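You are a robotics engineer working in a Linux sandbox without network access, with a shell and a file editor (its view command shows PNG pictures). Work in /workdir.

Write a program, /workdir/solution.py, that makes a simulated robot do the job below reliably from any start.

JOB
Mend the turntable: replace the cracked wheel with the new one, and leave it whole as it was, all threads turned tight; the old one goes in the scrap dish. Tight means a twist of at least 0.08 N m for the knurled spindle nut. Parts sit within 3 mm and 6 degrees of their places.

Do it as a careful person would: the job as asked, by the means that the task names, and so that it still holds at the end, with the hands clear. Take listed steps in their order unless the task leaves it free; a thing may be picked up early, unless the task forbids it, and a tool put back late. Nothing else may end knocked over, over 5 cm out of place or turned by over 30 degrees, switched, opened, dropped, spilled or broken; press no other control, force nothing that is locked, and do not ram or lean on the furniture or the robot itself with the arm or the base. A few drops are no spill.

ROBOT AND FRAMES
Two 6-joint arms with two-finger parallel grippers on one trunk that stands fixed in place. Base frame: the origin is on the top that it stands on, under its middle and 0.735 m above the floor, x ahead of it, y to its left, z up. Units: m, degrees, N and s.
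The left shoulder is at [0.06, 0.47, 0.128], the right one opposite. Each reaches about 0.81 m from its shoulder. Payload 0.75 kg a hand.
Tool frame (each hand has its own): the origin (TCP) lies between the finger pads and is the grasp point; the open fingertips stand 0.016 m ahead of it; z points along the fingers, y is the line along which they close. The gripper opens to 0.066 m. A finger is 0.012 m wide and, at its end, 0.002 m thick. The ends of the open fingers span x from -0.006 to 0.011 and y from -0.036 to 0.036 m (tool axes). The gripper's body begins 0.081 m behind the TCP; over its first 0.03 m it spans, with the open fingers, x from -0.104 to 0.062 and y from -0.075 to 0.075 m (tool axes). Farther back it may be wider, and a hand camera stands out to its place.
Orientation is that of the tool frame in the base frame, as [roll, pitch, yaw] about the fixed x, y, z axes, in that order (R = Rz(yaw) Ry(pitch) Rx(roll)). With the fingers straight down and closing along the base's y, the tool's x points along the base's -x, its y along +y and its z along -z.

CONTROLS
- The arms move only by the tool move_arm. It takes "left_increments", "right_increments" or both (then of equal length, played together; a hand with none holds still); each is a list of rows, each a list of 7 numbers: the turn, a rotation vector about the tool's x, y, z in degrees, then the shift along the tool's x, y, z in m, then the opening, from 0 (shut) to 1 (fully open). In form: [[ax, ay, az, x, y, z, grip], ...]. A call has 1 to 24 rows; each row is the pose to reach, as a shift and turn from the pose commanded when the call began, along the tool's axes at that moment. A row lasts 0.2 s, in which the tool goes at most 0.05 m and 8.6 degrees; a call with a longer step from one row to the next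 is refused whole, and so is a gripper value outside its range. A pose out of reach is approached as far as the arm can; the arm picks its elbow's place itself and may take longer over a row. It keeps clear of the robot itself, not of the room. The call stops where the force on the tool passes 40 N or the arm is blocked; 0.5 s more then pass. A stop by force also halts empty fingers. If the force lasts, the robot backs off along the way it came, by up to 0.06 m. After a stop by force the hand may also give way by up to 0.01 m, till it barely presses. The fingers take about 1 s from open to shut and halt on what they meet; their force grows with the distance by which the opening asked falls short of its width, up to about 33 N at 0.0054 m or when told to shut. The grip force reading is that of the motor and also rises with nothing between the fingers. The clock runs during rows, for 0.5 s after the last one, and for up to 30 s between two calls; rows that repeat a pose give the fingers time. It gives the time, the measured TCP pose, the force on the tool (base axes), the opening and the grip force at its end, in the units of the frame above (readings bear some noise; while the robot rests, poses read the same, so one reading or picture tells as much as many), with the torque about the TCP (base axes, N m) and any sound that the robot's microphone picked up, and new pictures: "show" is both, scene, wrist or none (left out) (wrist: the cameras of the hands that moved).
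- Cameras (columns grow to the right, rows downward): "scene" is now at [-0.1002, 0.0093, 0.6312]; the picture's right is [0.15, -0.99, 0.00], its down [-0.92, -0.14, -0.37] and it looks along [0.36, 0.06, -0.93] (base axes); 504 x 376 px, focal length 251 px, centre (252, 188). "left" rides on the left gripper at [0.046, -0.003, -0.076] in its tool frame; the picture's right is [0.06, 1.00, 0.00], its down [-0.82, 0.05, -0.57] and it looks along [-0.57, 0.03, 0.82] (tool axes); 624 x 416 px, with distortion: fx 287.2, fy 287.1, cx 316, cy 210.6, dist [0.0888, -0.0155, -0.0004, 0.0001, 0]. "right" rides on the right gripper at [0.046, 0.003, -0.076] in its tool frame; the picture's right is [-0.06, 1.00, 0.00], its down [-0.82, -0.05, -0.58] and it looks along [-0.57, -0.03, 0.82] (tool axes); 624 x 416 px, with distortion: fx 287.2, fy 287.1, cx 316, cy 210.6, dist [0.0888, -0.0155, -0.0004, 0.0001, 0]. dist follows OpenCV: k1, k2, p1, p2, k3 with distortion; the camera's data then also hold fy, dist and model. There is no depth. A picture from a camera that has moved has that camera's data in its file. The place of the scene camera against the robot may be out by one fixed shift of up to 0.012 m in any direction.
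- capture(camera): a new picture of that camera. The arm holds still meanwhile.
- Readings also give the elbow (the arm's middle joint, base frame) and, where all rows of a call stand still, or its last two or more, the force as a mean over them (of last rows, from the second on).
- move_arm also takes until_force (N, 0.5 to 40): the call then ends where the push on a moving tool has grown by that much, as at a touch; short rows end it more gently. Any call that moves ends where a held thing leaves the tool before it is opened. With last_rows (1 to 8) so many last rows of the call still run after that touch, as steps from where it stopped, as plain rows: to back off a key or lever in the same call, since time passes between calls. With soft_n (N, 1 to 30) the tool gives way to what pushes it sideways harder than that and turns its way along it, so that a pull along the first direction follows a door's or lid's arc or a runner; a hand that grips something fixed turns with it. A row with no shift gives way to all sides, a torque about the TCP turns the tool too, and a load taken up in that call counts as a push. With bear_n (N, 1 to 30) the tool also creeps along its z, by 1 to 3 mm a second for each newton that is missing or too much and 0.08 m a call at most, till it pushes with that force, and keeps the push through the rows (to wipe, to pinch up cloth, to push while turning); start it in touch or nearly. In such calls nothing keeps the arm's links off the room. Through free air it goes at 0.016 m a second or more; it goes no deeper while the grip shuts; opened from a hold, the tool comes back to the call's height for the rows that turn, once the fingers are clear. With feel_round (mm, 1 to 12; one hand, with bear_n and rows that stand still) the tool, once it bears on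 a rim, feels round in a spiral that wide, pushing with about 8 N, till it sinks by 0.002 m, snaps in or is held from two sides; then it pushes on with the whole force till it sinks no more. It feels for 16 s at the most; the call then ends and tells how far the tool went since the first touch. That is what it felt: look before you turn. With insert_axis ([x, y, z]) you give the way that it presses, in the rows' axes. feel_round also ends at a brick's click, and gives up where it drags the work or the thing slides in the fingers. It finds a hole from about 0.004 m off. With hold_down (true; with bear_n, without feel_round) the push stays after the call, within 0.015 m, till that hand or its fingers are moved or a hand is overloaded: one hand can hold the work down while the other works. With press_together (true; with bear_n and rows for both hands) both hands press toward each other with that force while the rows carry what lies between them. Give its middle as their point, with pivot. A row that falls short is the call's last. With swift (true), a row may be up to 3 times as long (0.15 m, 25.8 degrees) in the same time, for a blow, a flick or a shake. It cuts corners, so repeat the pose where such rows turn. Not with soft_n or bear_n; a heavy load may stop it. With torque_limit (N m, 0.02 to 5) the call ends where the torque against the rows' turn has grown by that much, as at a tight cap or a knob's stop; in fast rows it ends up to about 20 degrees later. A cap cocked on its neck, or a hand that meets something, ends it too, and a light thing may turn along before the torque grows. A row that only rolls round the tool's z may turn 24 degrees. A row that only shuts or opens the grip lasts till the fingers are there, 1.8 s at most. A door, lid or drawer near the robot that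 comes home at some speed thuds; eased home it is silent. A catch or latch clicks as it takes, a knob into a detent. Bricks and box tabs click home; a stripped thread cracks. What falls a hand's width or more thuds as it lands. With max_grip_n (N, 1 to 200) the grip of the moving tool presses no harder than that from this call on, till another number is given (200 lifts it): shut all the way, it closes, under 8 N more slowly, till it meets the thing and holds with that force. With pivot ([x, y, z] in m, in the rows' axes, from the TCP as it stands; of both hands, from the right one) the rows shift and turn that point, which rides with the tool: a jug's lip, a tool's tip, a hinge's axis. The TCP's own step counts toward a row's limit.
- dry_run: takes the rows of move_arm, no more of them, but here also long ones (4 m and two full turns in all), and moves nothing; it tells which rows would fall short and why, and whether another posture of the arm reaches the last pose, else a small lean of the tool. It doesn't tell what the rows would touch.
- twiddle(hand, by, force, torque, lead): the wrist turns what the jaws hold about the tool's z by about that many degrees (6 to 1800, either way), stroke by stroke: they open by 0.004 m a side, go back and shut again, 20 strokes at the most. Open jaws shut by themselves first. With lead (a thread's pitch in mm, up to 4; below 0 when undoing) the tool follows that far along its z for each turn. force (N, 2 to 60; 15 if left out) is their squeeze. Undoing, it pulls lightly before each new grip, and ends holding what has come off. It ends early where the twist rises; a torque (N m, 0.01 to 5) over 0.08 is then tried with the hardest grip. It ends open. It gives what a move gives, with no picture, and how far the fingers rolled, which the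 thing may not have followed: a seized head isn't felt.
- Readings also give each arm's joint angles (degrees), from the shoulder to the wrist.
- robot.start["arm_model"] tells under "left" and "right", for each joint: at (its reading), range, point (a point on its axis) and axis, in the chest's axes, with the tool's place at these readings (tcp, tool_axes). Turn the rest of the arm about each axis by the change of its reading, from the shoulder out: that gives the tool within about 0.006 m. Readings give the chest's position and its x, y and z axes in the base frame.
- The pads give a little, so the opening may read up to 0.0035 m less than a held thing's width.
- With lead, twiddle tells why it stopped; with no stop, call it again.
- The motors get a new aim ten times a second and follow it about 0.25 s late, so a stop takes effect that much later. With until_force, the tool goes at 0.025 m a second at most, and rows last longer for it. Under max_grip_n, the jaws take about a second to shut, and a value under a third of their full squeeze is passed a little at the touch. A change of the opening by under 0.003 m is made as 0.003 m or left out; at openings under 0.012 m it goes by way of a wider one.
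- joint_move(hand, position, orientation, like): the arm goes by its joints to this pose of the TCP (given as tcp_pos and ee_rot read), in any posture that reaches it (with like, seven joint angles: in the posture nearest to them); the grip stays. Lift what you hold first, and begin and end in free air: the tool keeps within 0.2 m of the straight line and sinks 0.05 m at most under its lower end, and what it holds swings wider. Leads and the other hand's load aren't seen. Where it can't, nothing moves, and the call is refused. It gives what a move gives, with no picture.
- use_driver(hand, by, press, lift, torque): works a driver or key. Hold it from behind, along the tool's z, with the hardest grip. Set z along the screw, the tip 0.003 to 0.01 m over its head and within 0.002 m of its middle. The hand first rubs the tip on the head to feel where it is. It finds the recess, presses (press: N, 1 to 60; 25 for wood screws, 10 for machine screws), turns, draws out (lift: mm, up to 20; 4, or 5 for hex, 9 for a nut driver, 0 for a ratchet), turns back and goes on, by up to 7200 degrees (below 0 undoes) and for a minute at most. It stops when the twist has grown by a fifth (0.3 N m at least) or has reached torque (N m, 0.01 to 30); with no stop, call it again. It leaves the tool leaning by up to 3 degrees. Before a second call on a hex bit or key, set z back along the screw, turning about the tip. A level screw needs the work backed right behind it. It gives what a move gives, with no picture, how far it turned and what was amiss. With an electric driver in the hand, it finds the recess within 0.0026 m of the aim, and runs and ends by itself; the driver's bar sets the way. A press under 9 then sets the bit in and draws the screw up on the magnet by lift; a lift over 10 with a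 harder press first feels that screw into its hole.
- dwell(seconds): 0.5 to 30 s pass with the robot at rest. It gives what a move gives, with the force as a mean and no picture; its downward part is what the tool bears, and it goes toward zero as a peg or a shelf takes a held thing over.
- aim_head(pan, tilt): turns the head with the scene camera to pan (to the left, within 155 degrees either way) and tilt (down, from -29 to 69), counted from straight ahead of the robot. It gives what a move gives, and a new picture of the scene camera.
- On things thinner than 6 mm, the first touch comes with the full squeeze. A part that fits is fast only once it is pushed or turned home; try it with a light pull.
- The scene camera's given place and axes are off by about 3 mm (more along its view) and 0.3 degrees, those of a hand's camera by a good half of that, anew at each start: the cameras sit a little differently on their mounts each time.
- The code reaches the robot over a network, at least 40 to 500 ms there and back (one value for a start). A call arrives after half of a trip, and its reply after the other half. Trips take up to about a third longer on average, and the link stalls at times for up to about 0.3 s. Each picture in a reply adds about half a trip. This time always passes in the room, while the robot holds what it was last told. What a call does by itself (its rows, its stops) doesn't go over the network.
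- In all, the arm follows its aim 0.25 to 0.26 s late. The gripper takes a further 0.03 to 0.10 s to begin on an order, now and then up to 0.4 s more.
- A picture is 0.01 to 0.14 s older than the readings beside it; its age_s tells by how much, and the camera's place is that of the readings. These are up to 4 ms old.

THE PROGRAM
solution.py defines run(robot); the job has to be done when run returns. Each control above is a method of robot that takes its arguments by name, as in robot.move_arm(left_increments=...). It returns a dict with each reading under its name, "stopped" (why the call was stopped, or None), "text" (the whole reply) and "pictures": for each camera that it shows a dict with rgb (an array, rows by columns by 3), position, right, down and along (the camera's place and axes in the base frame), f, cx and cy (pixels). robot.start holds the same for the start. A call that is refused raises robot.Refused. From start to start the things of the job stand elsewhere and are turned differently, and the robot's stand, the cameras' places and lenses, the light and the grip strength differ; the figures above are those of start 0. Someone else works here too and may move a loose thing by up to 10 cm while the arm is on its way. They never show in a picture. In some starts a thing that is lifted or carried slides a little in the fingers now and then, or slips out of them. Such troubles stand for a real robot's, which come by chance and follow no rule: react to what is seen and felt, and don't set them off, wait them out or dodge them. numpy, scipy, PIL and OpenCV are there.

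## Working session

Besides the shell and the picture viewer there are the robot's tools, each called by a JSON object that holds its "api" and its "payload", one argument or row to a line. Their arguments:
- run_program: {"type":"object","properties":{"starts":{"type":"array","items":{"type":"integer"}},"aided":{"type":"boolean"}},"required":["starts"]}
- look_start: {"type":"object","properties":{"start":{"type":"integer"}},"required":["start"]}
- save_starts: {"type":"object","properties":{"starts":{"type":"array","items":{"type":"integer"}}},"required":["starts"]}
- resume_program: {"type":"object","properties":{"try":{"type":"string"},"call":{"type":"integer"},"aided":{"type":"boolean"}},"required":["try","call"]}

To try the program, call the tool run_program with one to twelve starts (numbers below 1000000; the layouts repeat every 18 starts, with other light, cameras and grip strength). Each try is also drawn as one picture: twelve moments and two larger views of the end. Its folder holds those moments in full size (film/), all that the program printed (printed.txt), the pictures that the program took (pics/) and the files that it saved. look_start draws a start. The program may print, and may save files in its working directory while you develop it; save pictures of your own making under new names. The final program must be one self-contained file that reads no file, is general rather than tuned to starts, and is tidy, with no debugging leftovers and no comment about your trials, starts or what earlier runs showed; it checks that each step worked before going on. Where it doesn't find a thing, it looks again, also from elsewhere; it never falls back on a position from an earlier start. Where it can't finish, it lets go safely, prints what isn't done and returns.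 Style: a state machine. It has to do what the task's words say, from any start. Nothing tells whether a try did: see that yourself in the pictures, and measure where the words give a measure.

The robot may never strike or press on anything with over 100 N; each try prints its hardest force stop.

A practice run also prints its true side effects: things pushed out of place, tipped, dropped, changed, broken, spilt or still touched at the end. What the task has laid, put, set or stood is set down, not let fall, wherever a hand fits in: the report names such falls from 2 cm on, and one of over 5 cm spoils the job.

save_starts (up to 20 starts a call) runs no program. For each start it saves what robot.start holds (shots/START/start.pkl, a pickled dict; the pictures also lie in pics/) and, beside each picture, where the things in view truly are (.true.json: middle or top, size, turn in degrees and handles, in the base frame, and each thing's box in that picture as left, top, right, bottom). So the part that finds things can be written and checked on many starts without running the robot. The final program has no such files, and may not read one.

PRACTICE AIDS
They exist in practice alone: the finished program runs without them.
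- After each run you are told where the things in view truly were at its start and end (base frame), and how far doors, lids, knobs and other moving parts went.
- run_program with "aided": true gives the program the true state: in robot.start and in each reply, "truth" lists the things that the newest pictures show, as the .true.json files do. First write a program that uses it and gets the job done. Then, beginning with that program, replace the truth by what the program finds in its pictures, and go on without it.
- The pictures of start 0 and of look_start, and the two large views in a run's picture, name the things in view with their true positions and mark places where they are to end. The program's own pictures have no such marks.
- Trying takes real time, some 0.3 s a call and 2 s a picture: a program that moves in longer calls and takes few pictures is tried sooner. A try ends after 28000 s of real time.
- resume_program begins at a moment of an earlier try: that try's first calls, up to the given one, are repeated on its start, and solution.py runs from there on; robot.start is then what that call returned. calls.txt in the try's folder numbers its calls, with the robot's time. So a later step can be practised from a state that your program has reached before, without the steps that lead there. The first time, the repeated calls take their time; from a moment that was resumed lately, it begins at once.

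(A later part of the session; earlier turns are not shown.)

```bash
cd /workdir && wc -l src/*.py && cat src/a_core.py src/c_arm.py
```

```text
  109 src/a_core.py
  256 src/b_vision.py
  213 src/c_arm.py
   59 src/d_parts.py
  164 src/e_job.py
  304 src/f_handling.py
  220 src/g_states.py
 1325 total
"""Mend the turntable: exchange its cracked idler wheel for the new one.

Lengths are in millimetres and angles in degrees, except in the calls to the robot.  Things are found by laying
their edges on the pictures; the turntable also serves as the target that tells where each hand truly is.
"""
from contextlib import suppress
from itertools import product

import cv2
import numpy as np
from scipy.linalg import block_diag
from scipy.spatial.transform import Rotation

# ---------------------------------------------------------------- poses

DOWN = np.diag([-1.0, 1.0, -1.0])


def turn(vector):
    """Rotation matrix of a rotation vector."""
    return cv2.Rodrigues(np.radians(np.asarray(vector, float)))[0]


def turn_vector(matrix):
    return Rotation.from_matrix(matrix).as_rotvec(degrees=True)


def frame(position, axes=np.eye(3)):
    pose = np.eye(4)
    pose[:3, :3], pose[:3, 3] = axes, position
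    return pose


def upright(position, yaw=0.0):
    return frame(position, turn([0, 0, yaw]))


def pointing_down(position, yaw, lean=0.0):
    """Tool pose with the fingers down; with lean they point that much further along the camera's view."""
    return frame(position, turn([0, 0, yaw]) @ turn([0, -lean, 0]) @ DOWN)


def nudge(pose, change):
    """The pose shifted by change[:3] and turned about its own origin by change[3:], both in base axes."""
    return frame(pose[:3, 3] + change[:3], turn(change[3:]) @ pose[:3, :3])


def shifted(pose, x=0.0, y=0.0, z=0.0):
    return frame(pose[:3, 3] + [x, y, z], pose[:3, :3])


def gap(start, end):
    """The nudge that takes start to end."""
    return np.r_[end[:3, 3] - start[:3, 3], turn_vector(end[:3, :3] @ start[:3, :3].T)]


def carry(pose, points):
    return np.asarray(points, float) @ pose[:3, :3].T + pose[:3, 3]


def yaw_of(pose):
    return np.degrees(np.arctan2(-pose[0, 1], pose[1, 1]))


def length(vector):
    return float(np.linalg.norm(vector))


invert = np.linalg.inv

# ---------------------------------------------------------------- kinematics

LINKS = np.array([[0, 0, 0], [0, 0, 0], [59.55, 0, 300], [0, 0, 200], [0, 0, 100], [0, 0, 104.7]])
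JOINT_LOW = np.array([-175, -104, 24, -175, -105, -175])
JOINT_HIGH = np.array([175, 70, 178, 175, 126, 175])


def forward(side, joints):
    """Tool pose and Jacobian (per degree) of the left (side 1) or right (side -1) arm."""
    point, axes = np.array([60.0, 470.0 * side, 128.0]), np.eye(3)
    points, hinges = [], []
    for link, hinge, angle in zip(LINKS, np.array([[0, 0, -side], [0, 1, 0]])[[0, 1, 1, 0, 1, 0]], joints):
        point = point + axes @ link
        points.append(point)
        hinges.append(axes @ hinge)
        axes = axes @ turn(hinge * angle)
    tcp = point + 95 * axes[:, 2]
    hinges = np.array(hinges)
    return frame(tcp, axes), np.vstack([np.radians(np.cross(hinges, tcp - points)).T, hinges.T])


def within_range(joints):
    return bool(((joints > JOINT_LOW) & (joints < JOINT_HIGH)).all())


def inverse(side, pose, joints):
    """The joint angles near the given ones that bring the tool to the pose, or as near as it gets."""
    joints = np.array(joints, float)
    weight = np.array([1, 1, 1, 3, 3, 3.0])
    for _ in range(60):
        now, jacobian = forward(side, joints)
        jacobian = jacobian * weight[:, None]
        step = np.linalg.solve(jacobian.T @ jacobian + 1e-3 * np.eye(6), jacobian.T @ (weight * gap(now, pose)))
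        size = np.abs(step).max()
        joints += step * min(1, 20 / (size + 1e-9))
        if size < 1e-3:
            break
    return joints

# ---------------------------------------------------------------- moving

FULL_OPENING = 66.0


class Trouble(Exception):
    """A step did not work out."""


class Arm:
    """One arm, steered by the best estimate of where its tool truly is.

    Its joints stick: each trails its aim by one angle when it moves up and by another when it moves down.
    These lags are learnt on the way and added to the aims."""

    def __init__(self, robot, name):
        self.robot, self.name, self.side = robot, name, 1 if name == "left" else -1
        self.offsets = np.zeros(6)
        self.local = np.zeros(6)
        self.trim = np.zeros(6)
        self.opening = FULL_OPENING
        self.snapped = False
        self.read(robot.start)
        self.aim = self.joints.copy()
        self.load = None
        self.mount, self.mount_share = None, -1.0
        self.learn_mount(robot.start["pictures"][name])

    def read(self, reply):
        axes = Rotation.from_euler("xyz", reply[self.name + "_ee_rot"], degrees=True).as_matrix()
        self.reading = frame(1000 * np.array(reply[self.name + "_tcp_pos"]), axes)
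        self.joints = inverse(self.side, self.reading, np.delete(reply[self.name + "_joint angles"], 2))
        self.width = 1000 * reply[self.name + "_grip_width"]
        self.force = np.array(reply[self.name + "_ft_force"])
        self.torque = np.array(reply[self.name + "_torque"])
        self.snapped = self.snapped or "snap" in reply.get("text", "")

    @property
    def pose(self):
        return nudge(forward(self.side, self.joints + self.offsets)[0], self.local)

    def joints_for(self, pose, near):
        return inverse(self.side, nudge(pose, -self.local), near + self.offsets) - self.offsets

    def posture(self, pose):
        """Rough joint angles of the working posture (elbow up, fingers down) at a pose."""
        bearing = np.degrees(np.arctan2(470 - self.side * pose[1, 3], pose[0, 3] - 60))
        return np.array([bearing, 0, 80, 0, 100, (bearing + self.side * yaw_of(pose) + 180) % 360 - 180])

    def reaches(self, pose):
        joints = self.joints_for(pose, self.posture(pose))
        miss = gap(forward(self.side, joints + self.offsets)[0], pose)
        return within_range(joints) and joints[2] > 36 and length(miss) < 8

    def learn_mount(self, picture):
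        mount, share = fit_mount(picture, self.reading, self.width)
        if share > self.mount_share:
            self.mount, self.mount_share = mount, share

    def view(self):
        picture = self.robot.capture(camera=self.name)["pictures"][self.name]
        if self.mount_share < 0.9 and self.width > FULL_OPENING - 1:
            self.learn_mount(picture)
        return View(picture, self.pose, self.mount, self.width, self.load and (self.load.shape, self.load.held))

    def swing(self, pose):
        """Go to a pose by the joints, which also tells exactly what the arm is aiming at."""
        aim = self.joints_for(pose, self.posture(pose))
        goal = forward(self.side, aim)[0]
        self.read(self.robot.joint_move(
            hand=self.name, position=(goal[:3, 3] / 1000).tolist(), like=np.insert(aim, 2, 0).tolist(),
            orientation=Rotation.from_matrix(goal[:3, :3]).as_euler("xyz", degrees=True).tolist()))
        self.aim, self.trim = aim, np.zeros(6)

    def play(self, aims, **options):
        """Run through joint aims, easing off first if the arm is pressing; true if a torque limit ended it."""
        jump = (forward(self.side, aims[0])[0] - forward(self.side, self.aim)[0])[:3, 3]
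        aims = [*np.linspace(self.aim, aims[0], 2 + int(length(jump) / 20))[1:-1], *aims]
        for first in range(0, len(aims), 24):
            part = aims[first:first + 24]
            origin = invert(forward(self.side, self.aim)[0])
            steps = [origin @ forward(self.side, aim)[0] for aim in part]
            rows = [[*turn_vector(step[:3, :3]), *step[:3, 3] / 1000, self.opening / FULL_OPENING] for step in steps]
            reply = self.robot.move_arm(**{self.name + "_increments": np.round(rows, 6).tolist()}, **options)
            self.read(reply)
            self.aim = part[-1]
            if reply["stopped"]:
                self.aim, self.trim = self.joints.copy(), np.zeros(6)
                if "torque" in reply["stopped"]:
                    return True
                raise Trouble(f"the {self.name} arm was {reply['stopped']}")
            if "out of reach" in reply["text"]:
                self.aim = self.joints - self.lag(self.joints, 0)
                raise Trouble(f"the {self.name} arm cannot go that way")
        return False

    def lag(self, joints, ways):
        """How far the joints trail their aims after moving up (1) or down (-1); 0 is the middle of the slack."""
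        x, y = forward(self.side, joints)[0][:2, 3]
        reach = np.hypot(x - 60, y - 470 * self.side) / 500 - 0.75
        middle = np.array([0, 1.05 + 1.5 * reach, 0.38, 0, 0, 0])
        slack = np.array([0.16, 1.0 + 0.9 * reach, 0.51, 0.1, 0.28, 0.22])
        return middle + self.trim - ways * slack

    def aims_along(self, path):
        """Aims for a path of joint angles, and the way each joint last moves on it."""
        aims, before, ways = [], self.joints, np.zeros(6)
        for joints in path:
            moving = np.abs(joints - before) > 0.04
            ways = np.where(moving, np.sign(joints - before), ways)
            before = np.where(moving, joints, before)
            aims.append(joints - self.lag(joints, ways))
        return aims, ways

    def learn_lag(self, ways, travel):
        lag = self.joints - self.aim
        slack = self.lag(self.joints, np.ones(6)), self.lag(self.joints, -np.ones(6))
        surprise = lag - np.where(ways * travel > 0.05, self.lag(self.joints, ways), lag.clip(*slack))
        self.trim += surprise * np.clip(np.abs(surprise), 0.2, 0.7)

    def move(self, *goals, step=25.0, free=True):
        """Go straight through the poses, easing in and out.  Not free: the tool may meet something."""
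        poses, path = [self.pose, *goals], [self.joints]
        for start, end in zip(poses, poses[1:]):
            change = gap(start, end)
            count = int(np.ceil(1.4 * max(length(change[:3]) / step, length(change[3:]) / 6.5, 0.1)))
            for share in np.arange(1, count + 1) / count:
                eased = share - 0.4 * np.sin(2 * np.pi * share) / (2 * np.pi)
                path.append(self.joints_for(nudge(start, eased * change), path[-1]))
        if not all(within_range(joints) for joints in path[1:]):
            raise Trouble(f"the way is out of the {self.name} arm's reach")
        aims, ways = self.aims_along(path[1:])
        self.play(aims)
        if free:
            if length(gap(self.pose, goals[-1])[:3]) > 15:
                raise Trouble(f"the {self.name} arm fell short")
            self.learn_lag(ways, self.joints - path[0])

    def settle(self, goal, within, height=1.0):
        """Go to the pose and correct until the readings agree with it."""
        far = 0
        for _ in range(10):
            miss = gap(self.pose, goal)
            if length(miss[:2]) < within and abs(miss[2]) < height and length(miss[3:]) < 0.8:
                return
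            far = far + 1 if length(miss[:3]) > 3.5 else 0
            if far > 3:
                raise Trouble(f"something is in the way of the {self.name} hand")
            self.move(goal)

    def grip(self, opening):
        """Set the fingers while the joints rest in the middle of their slack."""
        self.opening = min(opening, FULL_OPENING)
        self.play([self.joints - self.lag(self.joints, 0)])

    def roll(self, angle, rise=0.0, step=20.0, **options):
        """Turn the wrist clockwise as seen from above, while the tool rises; true if a torque limit ended it.

        The first row is a short turn, as it also takes up the joints' slack and gives a torque limit its sense."""
        lead = 4 / max(abs(angle), 4)
        shares = np.linspace(lead, 1, 1 + int(np.ceil((1 - lead) * abs(angle) / step)))
        change = self.joints_for(shifted(self.pose, z=rise), self.joints) - self.joints
        change[5] -= self.side * angle
        first = self.joints - self.lag(self.joints, np.sign(change) * (np.abs(change) > 0.04))
        return self.play([first + change * share for share in shares], **options)

    def back_off(self, distance):
        self.move(self.pose @ frame([0, 0, -distance]), step=10, free=False)


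class Survey:
    """Joint offsets of both arms and the turntable's place, refined with every picture (a Kalman filter)."""

    LOCAL = spread(0.8, 0.8, 0.8, 0.25, 0.25, 0.25)

    def __init__(self, arms):
        self.slots = {arm.name: slice(6 * k, 6 * k + 6) for k, arm in enumerate(arms)}
        self.arms, self.calibrated = arms, set()
        self.deck = None
        self.doubt = spread(*[2.0] * 12, *[1e-3] * 6)

    def place_deck(self, pose, sigma, yaw_sigma):
        self.deck = pose
        self.doubt = block_diag(self.doubt[:12, :12], spread(sigma, sigma, 0.05, 0.01, 0.01, yaw_sigma))

    def deck_touched(self):
        self.doubt[12:, 12:] += spread(1, 1, 0, 0, 0, 0.5)

    def fit(self, arm, view, shape, moved=None):
        """Fit the turntable in a hand's picture, perhaps far from where it was thought to be; None if that fails."""
        doubt, start, reaches = self.doubt.copy(), None, (8, 4, 2)
        seen = np.zeros((12, 18))
        seen[:6, self.slots[arm.name]] = forward(arm.side, arm.joints + arm.offsets)[1]
        seen[6:, 12:] = np.eye(6)
        if moved is not None:
            start, reaches = np.r_[np.zeros(6), moved], (24, 16, 10, 5, 2)
            if arm.name in self.calibrated:
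                doubt[12:, 12:] += spread(50, 50, 0, 0, 0, 10)
        prior = seen @ doubt @ seen.T + block_diag(self.LOCAL, FIXED)
        change, covariance, share = view.fit(shape, self.deck, prior, reaches, start)
        if share < 0.6:
            return None
        gain = doubt @ seen.T @ invert(prior)
        step = gain @ change
        self.doubt = doubt - gain @ (prior - covariance) @ gain.T + spread(*[0.03] * 12, *[0] * 6)
        for each in self.arms:
            each.offsets = each.offsets + step[self.slots[each.name]]
        self.deck = nudge(self.deck, step[12:])
        self.calibrated.add(arm.name)
        view.tool = nudge(view.tool, change[:6])
        arm.local = gap(forward(arm.side, arm.joints + arm.offsets)[0], view.tool)
        return share
```

```bash
cd /workdir && cat src/f_handling.py
```

```text
# ---------------------------------------------------------------- handling

class Worker(Bench):
    """Going about, taking parts and setting them down."""

    def travel(self, arm, goal):
        """Up, across and down to the goal, round the head's pole and no higher than the things on the way call for."""
        wound = arm.posture(goal)[5] - arm.joints[5]
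        if abs(wound) > 130:
            arm.roll(-arm.side * (wound - np.clip(wound, -60, 60)))
        start, hang, radius = arm.pose, TIP, 60
        if length((goal - start)[:2, 3]) < 12:
            return arm.move(goal)
        if arm.load:
            hang, radius = max(TIP, arm.load.held[2, 3]), max(60, arm.load.radius + 15)
        way = np.linspace(start[:3, 3], goal[:3, 3], 31)
        crosses = (np.abs(carry(invert(self.on_deck(35, 0, 0)), way)[:, :2]) < [140 + radius, 105 + radius]).all(1)
        top = (134 if self.weight.seated else 118 if self.nut.seated else 108) if crosses.any() else 40
        level = top + 12 + hang
        first, last = (shifted(pose, z=max(level - pose[2, 3], 0)) for pose in (start, goal))
        corners = [first] if first[2, 3] > start[2, 3] + 2 else []
        room = np.linalg.norm(way[:, :2], axis=1)
        if room.min() < min(140, room[0] - 10, room[-1] - 10):
            nearest = room.argmin()
            passing = nudge(first, gap(first, last) * nearest / 30)
            corners.append(shifted(passing, *way[nearest, :2] * (150 / max(room[nearest], 1) - 1)))
        corners += [last] if last[2, 3] > goal[2, 3] + 2 else []
        arm.move(*corners, goal, step=15 if arm.load else 25)

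    def park(self, arm):
        self.travel(arm, pointing_down([290, 330 * arm.side, 190], -90 * arm.side))

    def facing(self, arm):
        """The yaw at which the hand looks along the turntable, away from its own shoulder."""
        return yaw_of(self.survey.deck) % 180 - (180 if arm is self.left else 0)

    def lean_for(self, arm, place, yaw, least=0):
        """How far the hand has to lean to work at a place; None if it does not reach."""
        above = [*place[:2, 3], max(place[2, 3] + 50, 145)]
        return next((lean for lean in range(least, 45, 5) if arm.reaches(pointing_down(above, yaw, lean))), None)

    def grasp(self, part, place, yaw, lean=0):
        """The tool's pose that pinches the part standing at a place."""
        ahead = 0.5 if part is self.nut else 2.5
        pinch = place[:3, 3] + [0, 0, part.pinch + 5 * np.sin(np.radians(lean))]
        return pointing_down(pinch, yaw, lean) @ frame([-ahead, 0, -TIP])

    def clear_grasp(self, arm, part, place, least=0):
        """A grasp of the part at a place that keeps the hand clear of what stands there."""
        if part.seated:
            return self.grasp(part, place, self.facing(arm) + (75 if part is self.clip else 0))
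        grasps = []
        for spin in (0, 20, -20, 40, -40, 60, -60, 90, -90):
            lean = self.lean_for(arm, place, self.facing(arm) + spin, least)
            if lean is not None:
                pose = self.grasp(part, place, self.facing(arm) + spin, lean)
                room = self.clearance(pose, min(part.width + ROOM, FULL_OPENING), part)
                grasps.append((min(room, 4) - abs(spin) / 60, pose))
        if not grasps:
            raise Trouble(f"the {part.name} is out of the {arm.name} arm's reach")
        return max(grasps, key=lambda grasp: grasp[0])[1]

    def holding_at(self, arm, place, yaw):
        """The tool's pose that brings its load upright to a place."""
        held = invert(arm.load.held)
        return upright(place[:3, 3], yaw - yaw_of(held)) @ held

    def lookouts(self, arm, centre):
        """Poses from which the hand's camera sees the place and its surroundings, from several sides."""
        inward = np.array([170, 250 * arm.side, centre[2]]) - centre
        for spin in (0, 50, -50, 100, -100):
            for share, lean in product((0, 0.25, 0.5), (-20, -5, 10)):
                pose = pointing_down([0, 0, 0], self.facing(arm) + spin, lean)
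                camera = pose @ arm.mount
                sight = camera[:3, 2] - (0.45 if arm.load else 0.15) * camera[:3, 1]
                pose[:3, 3] = centre + share * inward + sight * (280 - centre[2]) / sight[2] - camera[:3, 3]
                if pose[0, 3] > -30 and self.clearance(pose, FULL_OPENING) > 25 and arm.reaches(pose):
                    yield pose
                    break

    def likely_places(self, arm, part):
        """Where the part was last, then whatever looks like it in a widening circle round there."""
        last = self.place_of(part)
        if not part.lost:
            yield last
        for count, lookout in enumerate(self.lookouts(arm, last[:3, 3])):
            self.travel(arm, lookout)
            view = self.look(arm)
            part.seated = self.on_its_pin(view, part)
            if part.seated:
                yield self.place_of(part)
            part.seated, part.lost, part.pose = False, True, last
            yield from self.sightings(view, part, last[:3, 3], 160 + 35 * count)

    def on_its_pin(self, view, part):
        covered = self.platter.seated and part in (self.clip, self.old, self.new)
        return not covered and self.spot(view, part, self.on_deck(*part.seat), 4, seated=True) is not None

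    def locate(self, arm, part, lean=0):
        """Hover over the part with open fingers; return the pose that grasps it."""
        for place in self.likely_places(arm, part):
            for _ in range(4):
                hover = shifted(self.clear_grasp(arm, part, place, lean), z=part.height - part.pinch + 14)
                self.travel(arm, hover)
                view = self.look(arm)
                guess = self.place_of(part) if part.seated else place
                found = self.spot(view, part, guess, 6 if part.seated else 30, part.seated)
                if found is None:
                    break
                part.pose, part.lost = found, False
                if length((found - place)[:2, 3]) < 6:
                    return shifted(hover, *(found - place)[:3, 3] - [0, 0, part.height - part.pinch + 14])
                place = found
        raise Trouble(f"the {part.name} is not to be found")

    def locate_dish(self, arm):
        for attempt in range(6):
            guess = self.dish
            lookouts = list(self.lookouts(arm, guess[:3, 3]))
            if attempt % 3 == 2 or not lookouts:
                self.park(arm)
                dish, score = self.find_dish(self.scene_view(), guess, 200)
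            else:
                self.travel(arm, lookouts[attempt // 3 % len(lookouts)])
                dish, score = self.find_dish(self.look(arm), guess, 130)
            if score > 0.4:
                self.dish = dish
            if score > 0.6:
                return
        raise Trouble("the scrap dish is not to be found")

    def close_on(self, arm, part, place):
        arm.grip(0)
        if abs(arm.width - part.width) > 3:
            raise Trouble(f"the fingers closed to {arm.width:.0f} mm on the {part.name}")
        arm.load, part.held = part, invert(arm.pose) @ place
        part.held[1, 3] = 0

    def pick(self, arm, part, lean=0):
        if arm.load is part:
            return
        goal = self.locate(arm, part, lean)
        arm.grip(part.width + ROOM)
        arm.move(goal, step=12)
        arm.settle(goal, within=0.9)
        self.close_on(arm, part, part.pose)
        self.lift(arm, part)

    def lift(self, arm, part):
        """Draw the gripped part straight up, off its pin if it is on one."""
        start = arm.pose
        if part.seated:
            self.survey.deck_touched()
        for pull in np.arange(4, 21, 1.5):
            arm.move(shifted(start, z=pull), free=False)
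            if arm.pose[2, 3] > start[2, 3] + max(1.5, pull - 3.5):
                break
        else:
            raise Trouble(f"the {part.name} does not come off")
        arm.move(shifted(start, z=(part.entry if part.seated else 4) + 8), step=8)
        part.seated = False
        self.see_load(arm, self.look(arm))

    def lower(self, arm, goal):
        """Lower the tool in small steps until its load rests on something; return how far above the goal."""
        free = arm.force[2]
        for depth in np.arange(0, 9, 1.5):
            arm.move(shifted(goal, z=-depth), free=False)
            if arm.pose[2, 3] > goal[2, 3] - depth + 1.3 or arm.force[2] > free + 12:
                break
        return arm.pose[2, 3] - goal[2, 3]

    def let_go(self, arm):
        part, arm.load = arm.load, None
        part.pose = upright((arm.pose @ part.held)[:3, 3])
        arm.grip(part.width + 10)
        arm.move(shifted(arm.pose, z=part.height - part.pinch + 14))
        arm.grip(FULL_OPENING)

    def put(self, arm, place):
        """Set the load down on a level surface and see that it stands there."""
        part = arm.load
        yaw = yaw_of(self.clear_grasp(arm, part, place))
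        self.travel(arm, shifted(self.holding_at(arm, place, yaw), z=14))
        with suppress(Trouble):
            self.see_load(arm, self.look(arm))
        goal = self.holding_at(arm, place, yaw)
        arm.move(shifted(goal, z=3), step=8)
        self.lower(arm, goal)
        self.let_go(arm)
        found = self.spot(self.look(arm), part, place, 15)
        if found is None:
            raise Trouble(f"the {part.name} is not where it was set down")
        part.pose = found

    def slide_on(self, arm, depth, yaw):
        """Bring the load over its pin and start it on by that depth; return the tool's pose with the part home."""
        part = arm.load
        for attempt in range(10):
            if attempt % 2 == 0:
                self.see_load(arm, self.look(arm))
            side = 0.45 * np.sqrt(max(attempt - 1, 0)) * np.array([np.cos(2.4 * attempt), np.sin(2.4 * attempt)])
            home = shifted(self.holding_at(arm, self.on_deck(*part.seat), yaw), *side)
            arm.settle(shifted(home, z=part.entry + 4), within=0.6, height=2)
            self.survey.deck_touched()
            arm.move(shifted(home, z=part.entry - depth), step=2.5, free=False)
            if arm.pose[2, 3] < home[2, 3] + part.entry - depth + 2:
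                return shifted(home, *(arm.pose - home)[:2, 3])
            arm.move(shifted(home, z=part.entry + 5))
        raise Trouble(f"the {part.name} does not go on")

    def bring_over_seat(self, part):
        arm = self.right
        self.pick(arm, part)
        self.travel(arm, shifted(self.holding_at(arm, self.on_deck(*part.seat), self.facing(arm)), z=part.entry + 8))

    def check_seated(self, part):
        view = self.look(self.right)
        seat = self.on_deck(*part.seat)
        found = self.spot(view, part, seat, 4, seated=True)
        if found is None or length((found - seat)[:3, 3]) > 2.5:
            part.seated = False
            raise Trouble(f"the {part.name} is not home")

    def mount(self, part):
        """Put a part that slides freely on its pin."""
        arm = self.right
        self.bring_over_seat(part)
        home = self.slide_on(arm, 5, self.facing(arm))
        arm.move(shifted(home, z=2), step=4, free=False)
        if self.lower(arm, home) > 3:
            raise Trouble(f"the {part.name} does not go down")
        self.let_go(arm)
        part.seated = True
        self.check_seated(part)

    def grip_nut(self, wrist):
        """Swing the open fingers back to a wrist angle and take the nut on the wrist's axis."""
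        arm = self.right
        arm.grip(self.nut.width + 12)
        arm.roll(wrist - arm.joints[5])
        arm.settle(self.grasp(self.nut, self.place_of(self.nut), yaw_of(arm.pose)), within=0.7, height=1.2)
        arm.grip(0)
        if abs(arm.width - self.nut.width) > 3:
            raise Trouble("the fingers missed the nut")
        self.nut.held = invert(arm.pose) @ self.place_of(self.nut)
        self.survey.deck_touched()

    def nut_is_free(self):
        """Near the thread's end, try the gripped nut with a light pull; if it comes along, it becomes the load."""
        arm, nut = self.right, self.nut
        view, start = self.look(arm), arm.pose
        if (start @ nut.held)[2, 3] > HUB + THREAD - 2:
            arm.move(shifted(start, z=3.5), free=False)
            self.look(arm)
            if arm.pose[2, 3] > start[2, 3] + 1.9 or (arm.pose @ nut.held)[2, 3] > HUB + THREAD + 4.5:
                arm.load, nut.seated, nut.seat[2] = nut, False, HUB
                arm.move(shifted(arm.pose, z=8))
                return True
            arm.move(start, free=False)
        self.nut_rise(view)
        return False

    def nut_is_tight(self):
        """Nudge the nut on with a fresh grip; true if it withstands a twist of TIGHT."""
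        self.grip_nut(0)
        twists = []
        for _ in range(2):
            self.right.roll(7)
            twists.append(self.right.torque[2])
        return max(twists) > TIGHT

    def hold_plinth(self):
        """Lean the left hand's shut fingers on the plinth, which is lighter than the clip is tight."""
        arm = self.left
        touch = pointing_down(self.on_deck(*HOLD)[:3, 3], self.facing(arm), 45) @ frame([-3, 0, -TIP])
        self.travel(arm, shifted(touch @ frame([0, 0, -60]), z=12))
        self.look(arm)
        arm.grip(0)
        arm.move(shifted(touch, z=12), step=12)
        self.survey.deck_touched()
        for depth in range(4, 50, 5):
            arm.move(shifted(touch, y=0.15 * depth, z=-depth), step=8, free=False)
            if arm.pose[2, 3] < touch[2, 3] - 8:
                raise Trouble("the left hand finds no hold on the plinth")
            if arm.force[2] > 21:
                return

    def recover(self):
        """After a trouble: note what has slipped out, let go of what is still fixed, and draw the hands back."""
        reply = self.robot.dwell(seconds=1)
        for arm in (self.right, self.left):
            arm.read(reply)
            part = arm.load
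            if part and (part.seated or abs(arm.width - part.width) > 4):
                part.pose, part.lost, arm.load = upright([*arm.pose[:2, 3], 20]), not part.seated, None
            if not arm.load:
                arm.grip(arm.width + 10 if arm.width > 4 and not arm.opening else arm.width)
            if arm.pose[2, 3] < 150:
                arm.back_off(min(170 - arm.pose[2, 3], 50))
            if not arm.load:
                arm.grip(FULL_OPENING)
```

```bash
cd /workdir && cat src/g_states.py src/d_parts.py; cat e12.py; cat build.py
```

```text
# ---------------------------------------------------------------- the job

class Job(Worker):
    """The states.  Each returns the name of the next one and may be entered again after a trouble."""

    def spare_place(self, part):
        if part in (self.old, self.new, self.clip):
            return self.on_deck(*((-50, 0, PLATE) if part is self.clip else RELAY))
        return upright([-5, -195, 0] if part is self.nut else [0, -280, 0] if part is self.weight else [265, -470, 0])

    def take_off(self, part):
        self.pick(self.right, part)
        self.put(self.right, self.spare_place(part))

    def survey_table(self):
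        for arm in (self.left, self.right):
            arm.swing(pointing_down([290, 330 * arm.side, 250], -90 * arm.side))
        for pan, tilt in ((0, 68), (20, 64), (-20, 64), (0, 55)):
            self.robot.aim_head(pan=pan, tilt=tilt)
            view = self.scene_view()
            if self.find_deck(view):
                self.dish, dish_score = self.find_dish(view, upright([150, 100, 4]), 400)
                self.new.pose, wheel_score = view.scan(self.new.shape, upright([200, 150, 12]), 300, 3)
                if dish_score > 0.6 and wheel_score > 0.5:
                    return "calibrate_hands"
        raise Trouble("the turntable, the scrap dish or the new wheel is not in view")

    def calibrate_hands(self):
        for arm, views in ((self.left, ((200, 0, 220, 0), (160, 0, 190, 25))),
                           (self.right, ((-30, 0, 230, 0), (0, 20, 200, -45), (0, 0, 200, 45)))):
            for u, v, z, spin in views:
                yaw = self.facing(arm) + spin
                lean = self.lean_for(arm, self.on_deck(u, v, z - 50), yaw)
                if lean is not None:
                    self.travel(arm, pointing_down(self.on_deck(u, v, z)[:3, 3], yaw, lean))
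                    self.look(arm)
            if arm is self.left:
                self.park(arm)
            if arm.name not in self.survey.calibrated:
                raise Trouble(f"the {arm.name} hand does not see the turntable")
        return "remove_weight"

    def remove_weight(self):
        self.take_off(self.weight)
        return "undo_nut"

    def undo_nut(self):
        arm, nut = self.right, self.nut
        grasp = None if arm.load else self.locate(arm, nut)
        if not nut.seated:
            return "remove_nut"
        arm.move(grasp, step=12)
        for _ in range(14):
            self.grip_nut(STROKE / 2)
            arm.roll(-STROKE, rise=PITCH * STROKE / 360)
            if self.nut_is_free():
                return "remove_nut"
        raise Trouble("the nut does not come undone")

    def remove_nut(self):
        self.take_off(self.nut)
        return "remove_platter"

    def remove_platter(self):
        self.take_off(self.platter)
        return "remove_clip"

    def remove_clip(self):
        right, left, clip = self.right, self.left, self.clip
        if not right.load:
            self.locate(right, clip)
        if clip.seated:
            self.hold_plinth()
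            self.pick(right, clip)
            left.move(shifted(left.pose, z=8), step=5, free=False)
            left.back_off(60)
            left.grip(FULL_OPENING)
        self.park(left)
        self.take_off(clip)
        return "remove_old_wheel"

    def remove_old_wheel(self):
        self.take_off(self.old)
        self.park(self.right)
        return "scrap_old_wheel"

    def scrap_old_wheel(self):
        arm = self.left
        self.pick(arm, self.old)
        self.locate_dish(arm)
        yaw = yaw_of(self.clear_grasp(arm, self.old, self.dish))
        self.travel(arm, shifted(self.holding_at(arm, self.dish, yaw), z=30))
        if not self.dish_is_there(self.look(arm)):
            raise Trouble("the scrap dish is no longer there")
        self.put(arm, self.dish)
        return "fetch_new_wheel"

    def fetch_new_wheel(self):
        arm, relay = self.left, self.spare_place(self.new)
        self.pick(arm, self.new, self.lean_for(arm, relay, self.facing(arm)) or 0)
        self.put(arm, relay)
        self.park(arm)
        return "fit_new_wheel"

    def fit_new_wheel(self):
        self.mount(self.new)
        return "fit_clip"

    def fit_clip(self):
        arm, clip = self.right, self.clip
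        self.bring_over_seat(clip)
        arm.snapped = False
        home = self.slide_on(arm, 4.5, self.facing(arm))
        for depth in (1.5, 4.5):
            if not arm.snapped:
                arm.move(shifted(home, z=-depth), step=1.5, free=False)
        self.let_go(arm)
        clip.seated = True
        return "press_clip"

    def press_clip(self):
        """Press with the fingertips till the clip snaps, or harder than any clip takes."""
        arm, clip = self.right, self.clip
        self.locate(arm, clip)
        if not clip.seated:
            return "fit_clip"
        if not arm.snapped:
            top = self.grasp(clip, shifted(self.place_of(clip), z=clip.height - clip.pinch), yaw_of(arm.pose))
            arm.grip(6)
            arm.settle(shifted(top, z=7), within=0.9, height=2)
            self.survey.deck_touched()
            for depth in range(4, 32, 3):
                arm.move(shifted(top, z=-depth), step=3, free=False)
                if arm.snapped or arm.force[2] > 33 or arm.pose[2, 3] < top[2, 3] - 6:
                    break
            home = arm.snapped or arm.force[2] > 33
            arm.move(shifted(top, z=14))
            arm.grip(FULL_OPENING)
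            if not home:
                raise Trouble("the clip has not snapped home")
        self.check_seated(clip)
        return "fit_platter"

    def fit_platter(self):
        self.mount(self.platter)
        return "start_nut"

    def start_nut(self):
        arm, nut = self.right, self.nut
        if not nut.seated:
            nut.seat[2] = HUB
            self.bring_over_seat(nut)
        for _ in range(4):
            if nut.seated:
                return "tighten_nut"
            arm.roll(-STROKE / 2 - arm.joints[5])
            home = self.slide_on(arm, -0.5, yaw_of(arm.pose))
            self.lower(arm, shifted(home, z=THREAD - 1))
            arm.load, nut.seated, nut.seat[2] = None, True, HUB + THREAD - 1
            arm.roll(STROKE, rise=-PITCH * STROKE / 360 - 1)
            self.nut_is_free()
        raise Trouble("the nut does not catch on its thread")

    def tighten_nut(self):
        arm, nut = self.right, self.nut
        if arm.opening:
            grasp = self.locate(arm, nut)
            if not nut.seated:
                return "start_nut"
            arm.move(grasp, step=12)
        snug = False
        for _ in range(14):
            down = self.nut_rise(self.look(arm)) < 2.5
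            if snug and down and self.nut_is_tight():
                arm.load = nut
                self.let_go(arm)
                return "fit_weight"
            self.grip_nut(-STROKE / 2)
            snug = arm.roll(STROKE, rise=-PITCH * STROKE / 360 - 0.5, step=13, torque_limit=SNUG)
        raise Trouble("the nut does not come tight")

    def fit_weight(self):
        self.mount(self.weight)
        return "clear_hands"

    def clear_hands(self):
        self.park(self.right)
        return None

    def set_loads_aside(self):
        for arm in (self.right, self.left):
            if arm.load:
                self.put(arm, self.spare_place(arm.load))

    def give_up(self):
        for step in (self.recover, self.set_loads_aside, self.recover):
            with suppress(Trouble, self.robot.Refused):
                step()


def run(robot):
    job = Job(robot)
    state, troubles = "survey_table", 0
    while state:
        try:
            if troubles:
                job.recover()
            if troubles in (2, 4):
                job.set_loads_aside()
            state, troubles = getattr(job, state)(), 0
        except (Trouble, robot.Refused) as trouble:
            print(f"{state}: {trouble}")
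            troubles += 1
            if troubles > 6:
                job.give_up()
                print(f"Not done: {state.replace('_', ' ')} and the steps after it.")
                return
    print("Done: the new wheel is in, the nut is tight and the cracked wheel lies in the scrap dish.")
# ---------------------------------------------------------------- the things

PLATE = 52.0
PIN = (37.2, -46.8)
MOTOR = (10.55, -46.8)
RELAY = (76, 7, PLATE)
HOLD = (143, -45, PLATE)
HUB = 100.4
MAT = 27.4
TIP = 15.8
ROOM = 18.0
PITCH = 1.0
THREAD = 6.0
STROKE = 300.0
SNUG = 0.1
TIGHT = 0.16


class Part:
    """A round part.  Its frame lies in the middle of its foot, and its seat is given in the turntable's frame.

    It is pinched at the given height, where it is width wide; entry is how far above its seat it meets its pin."""

    def __init__(self, name, radius, height, width, pinch, seat, entry, shape):
        self.name, self.radius, self.height, self.width, self.pinch = name, radius, height, width, pinch
        self.seat, self.entry, self.shape = np.array(seat, float), entry, shape
        self.seated, self.lost = True, False
        self.pose = self.held = None


def plate_shape(count=50):
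    """The turntable's frame lies on the table under the spindle, with x toward the tone arm."""
    return Shape().rectangle(-99, 169, -99, 99, PLATE, 1, count=count)


def drive_shape():
    return (Shape().barrel(10.9, PLATE, 53.6, -1, centre=MOTOR).solid(3, 54, 69, MOTOR)
            .barrel(13, PLATE, 76.2, -1, ANY).solid(4, 76, 106))


def wheel(name, brass):
    shape = Shape().barrel(22.1, 0, 9, 1, ANY, 60).ring(14.1, 9, 1, ANY).ring(14.1, 9, 1 if brass else -1, YELLOW)
    return Part(name, 22, 9, 43.5, 2.0, (*PIN, 59.1), 17, shape)


def make_parts():
    weight = (Shape().ring(26, 16.5, 1, ANY, 60).ring(14.7, 33.2, 1, ANY, 16)
              .solid(24, 0, 16).solid(13.5, 16, 33))
    nut = (Shape().ring(10.9, 12, 1, ANY).ring(10.9, 0, 1, ANY, 30, half=1).ring(10.9, 12, 1, YELLOW, 30)
           .ring(3.2, 12, -1, count=20).solid(9.4, 0, 12))
    platter = (Shape().ring(84, MAT, -1, count=100).ring(19, 40, 1)
               .solid(88, 0, 26).solid(17.5, 26, 40))
    clip = Shape().barrel(8.1, 0, 10, 1, ANY, 30).barrel(8.1, 0, 10, 1, YELLOW, 30)
    return (Part("record weight", 26, 34, 29.5, 19.5, (0, 0, HUB), 12, weight),
            Part("spindle nut", 11, 12, 21, 2.5, (0, 0, HUB), THREAD, nut),
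            Part("platter", 88, 40, 37, 28.5, (0, 0, 60.4), 26, platter),
            Part("axle clip", 8, 10, 15.5, 2.0, (*PIN, 68.3), 7.7, clip),
            wheel("cracked wheel", False), wheel("new wheel", True))

def run(robot):
    J,robot=begin(robot); rng=np.random.default_rng(int(abs(robot.start['right_tcp_pos'][0])*1e4)+int(robot.start['pictures']['scene']['rgb'].sum())%1000); done=set()
    def jolt():
        a=rng.uniform(0,6.28); return rng.uniform(50,100)*np.array([np.cos(a),np.sin(a)])
    def hook(name,fn):
        f=getattr(Job,name)
        def g(self):
            if name not in done: done.add(name); d=jolt(); fn(d); print('TURN jolt',name,np.round(d))
            return f(self)
        setattr(Job,name,g)
    def part(p):
        def fn(d): p.pose=shifted(p.pose,*d)
        return fn
    def dish(d): J.dish=shifted(J.dish,*d)
    def deck(d): J.survey.deck=nudge(J.survey.deck,np.r_[d,0,0,0,4])
    for n,fn in (('remove_weight',deck),('scrap_old_wheel',dish),('fetch_new_wheel',part(J.new)),('fit_platter',part(J.platter)),('start_nut',part(J.nut)),('fit_weight',part(J.weight))): hook(n,fn)
    drive(J,robot)
import sys,glob,base64
src=''.join(open(f).read() for f in sorted(glob.glob('src/[a-y]_*.py')))
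if len(sys.argv)>1:
    src+=open('devlib.py').read()
    src+='STATE=%r\n'%(base64.b64encode(open(sys.argv[2],'rb').read()) if len(sys.argv)>2 else None)
    src+=open('tracing.py').read()+open(sys.argv[1]).read()
open('solution.py','w').write(src)
```

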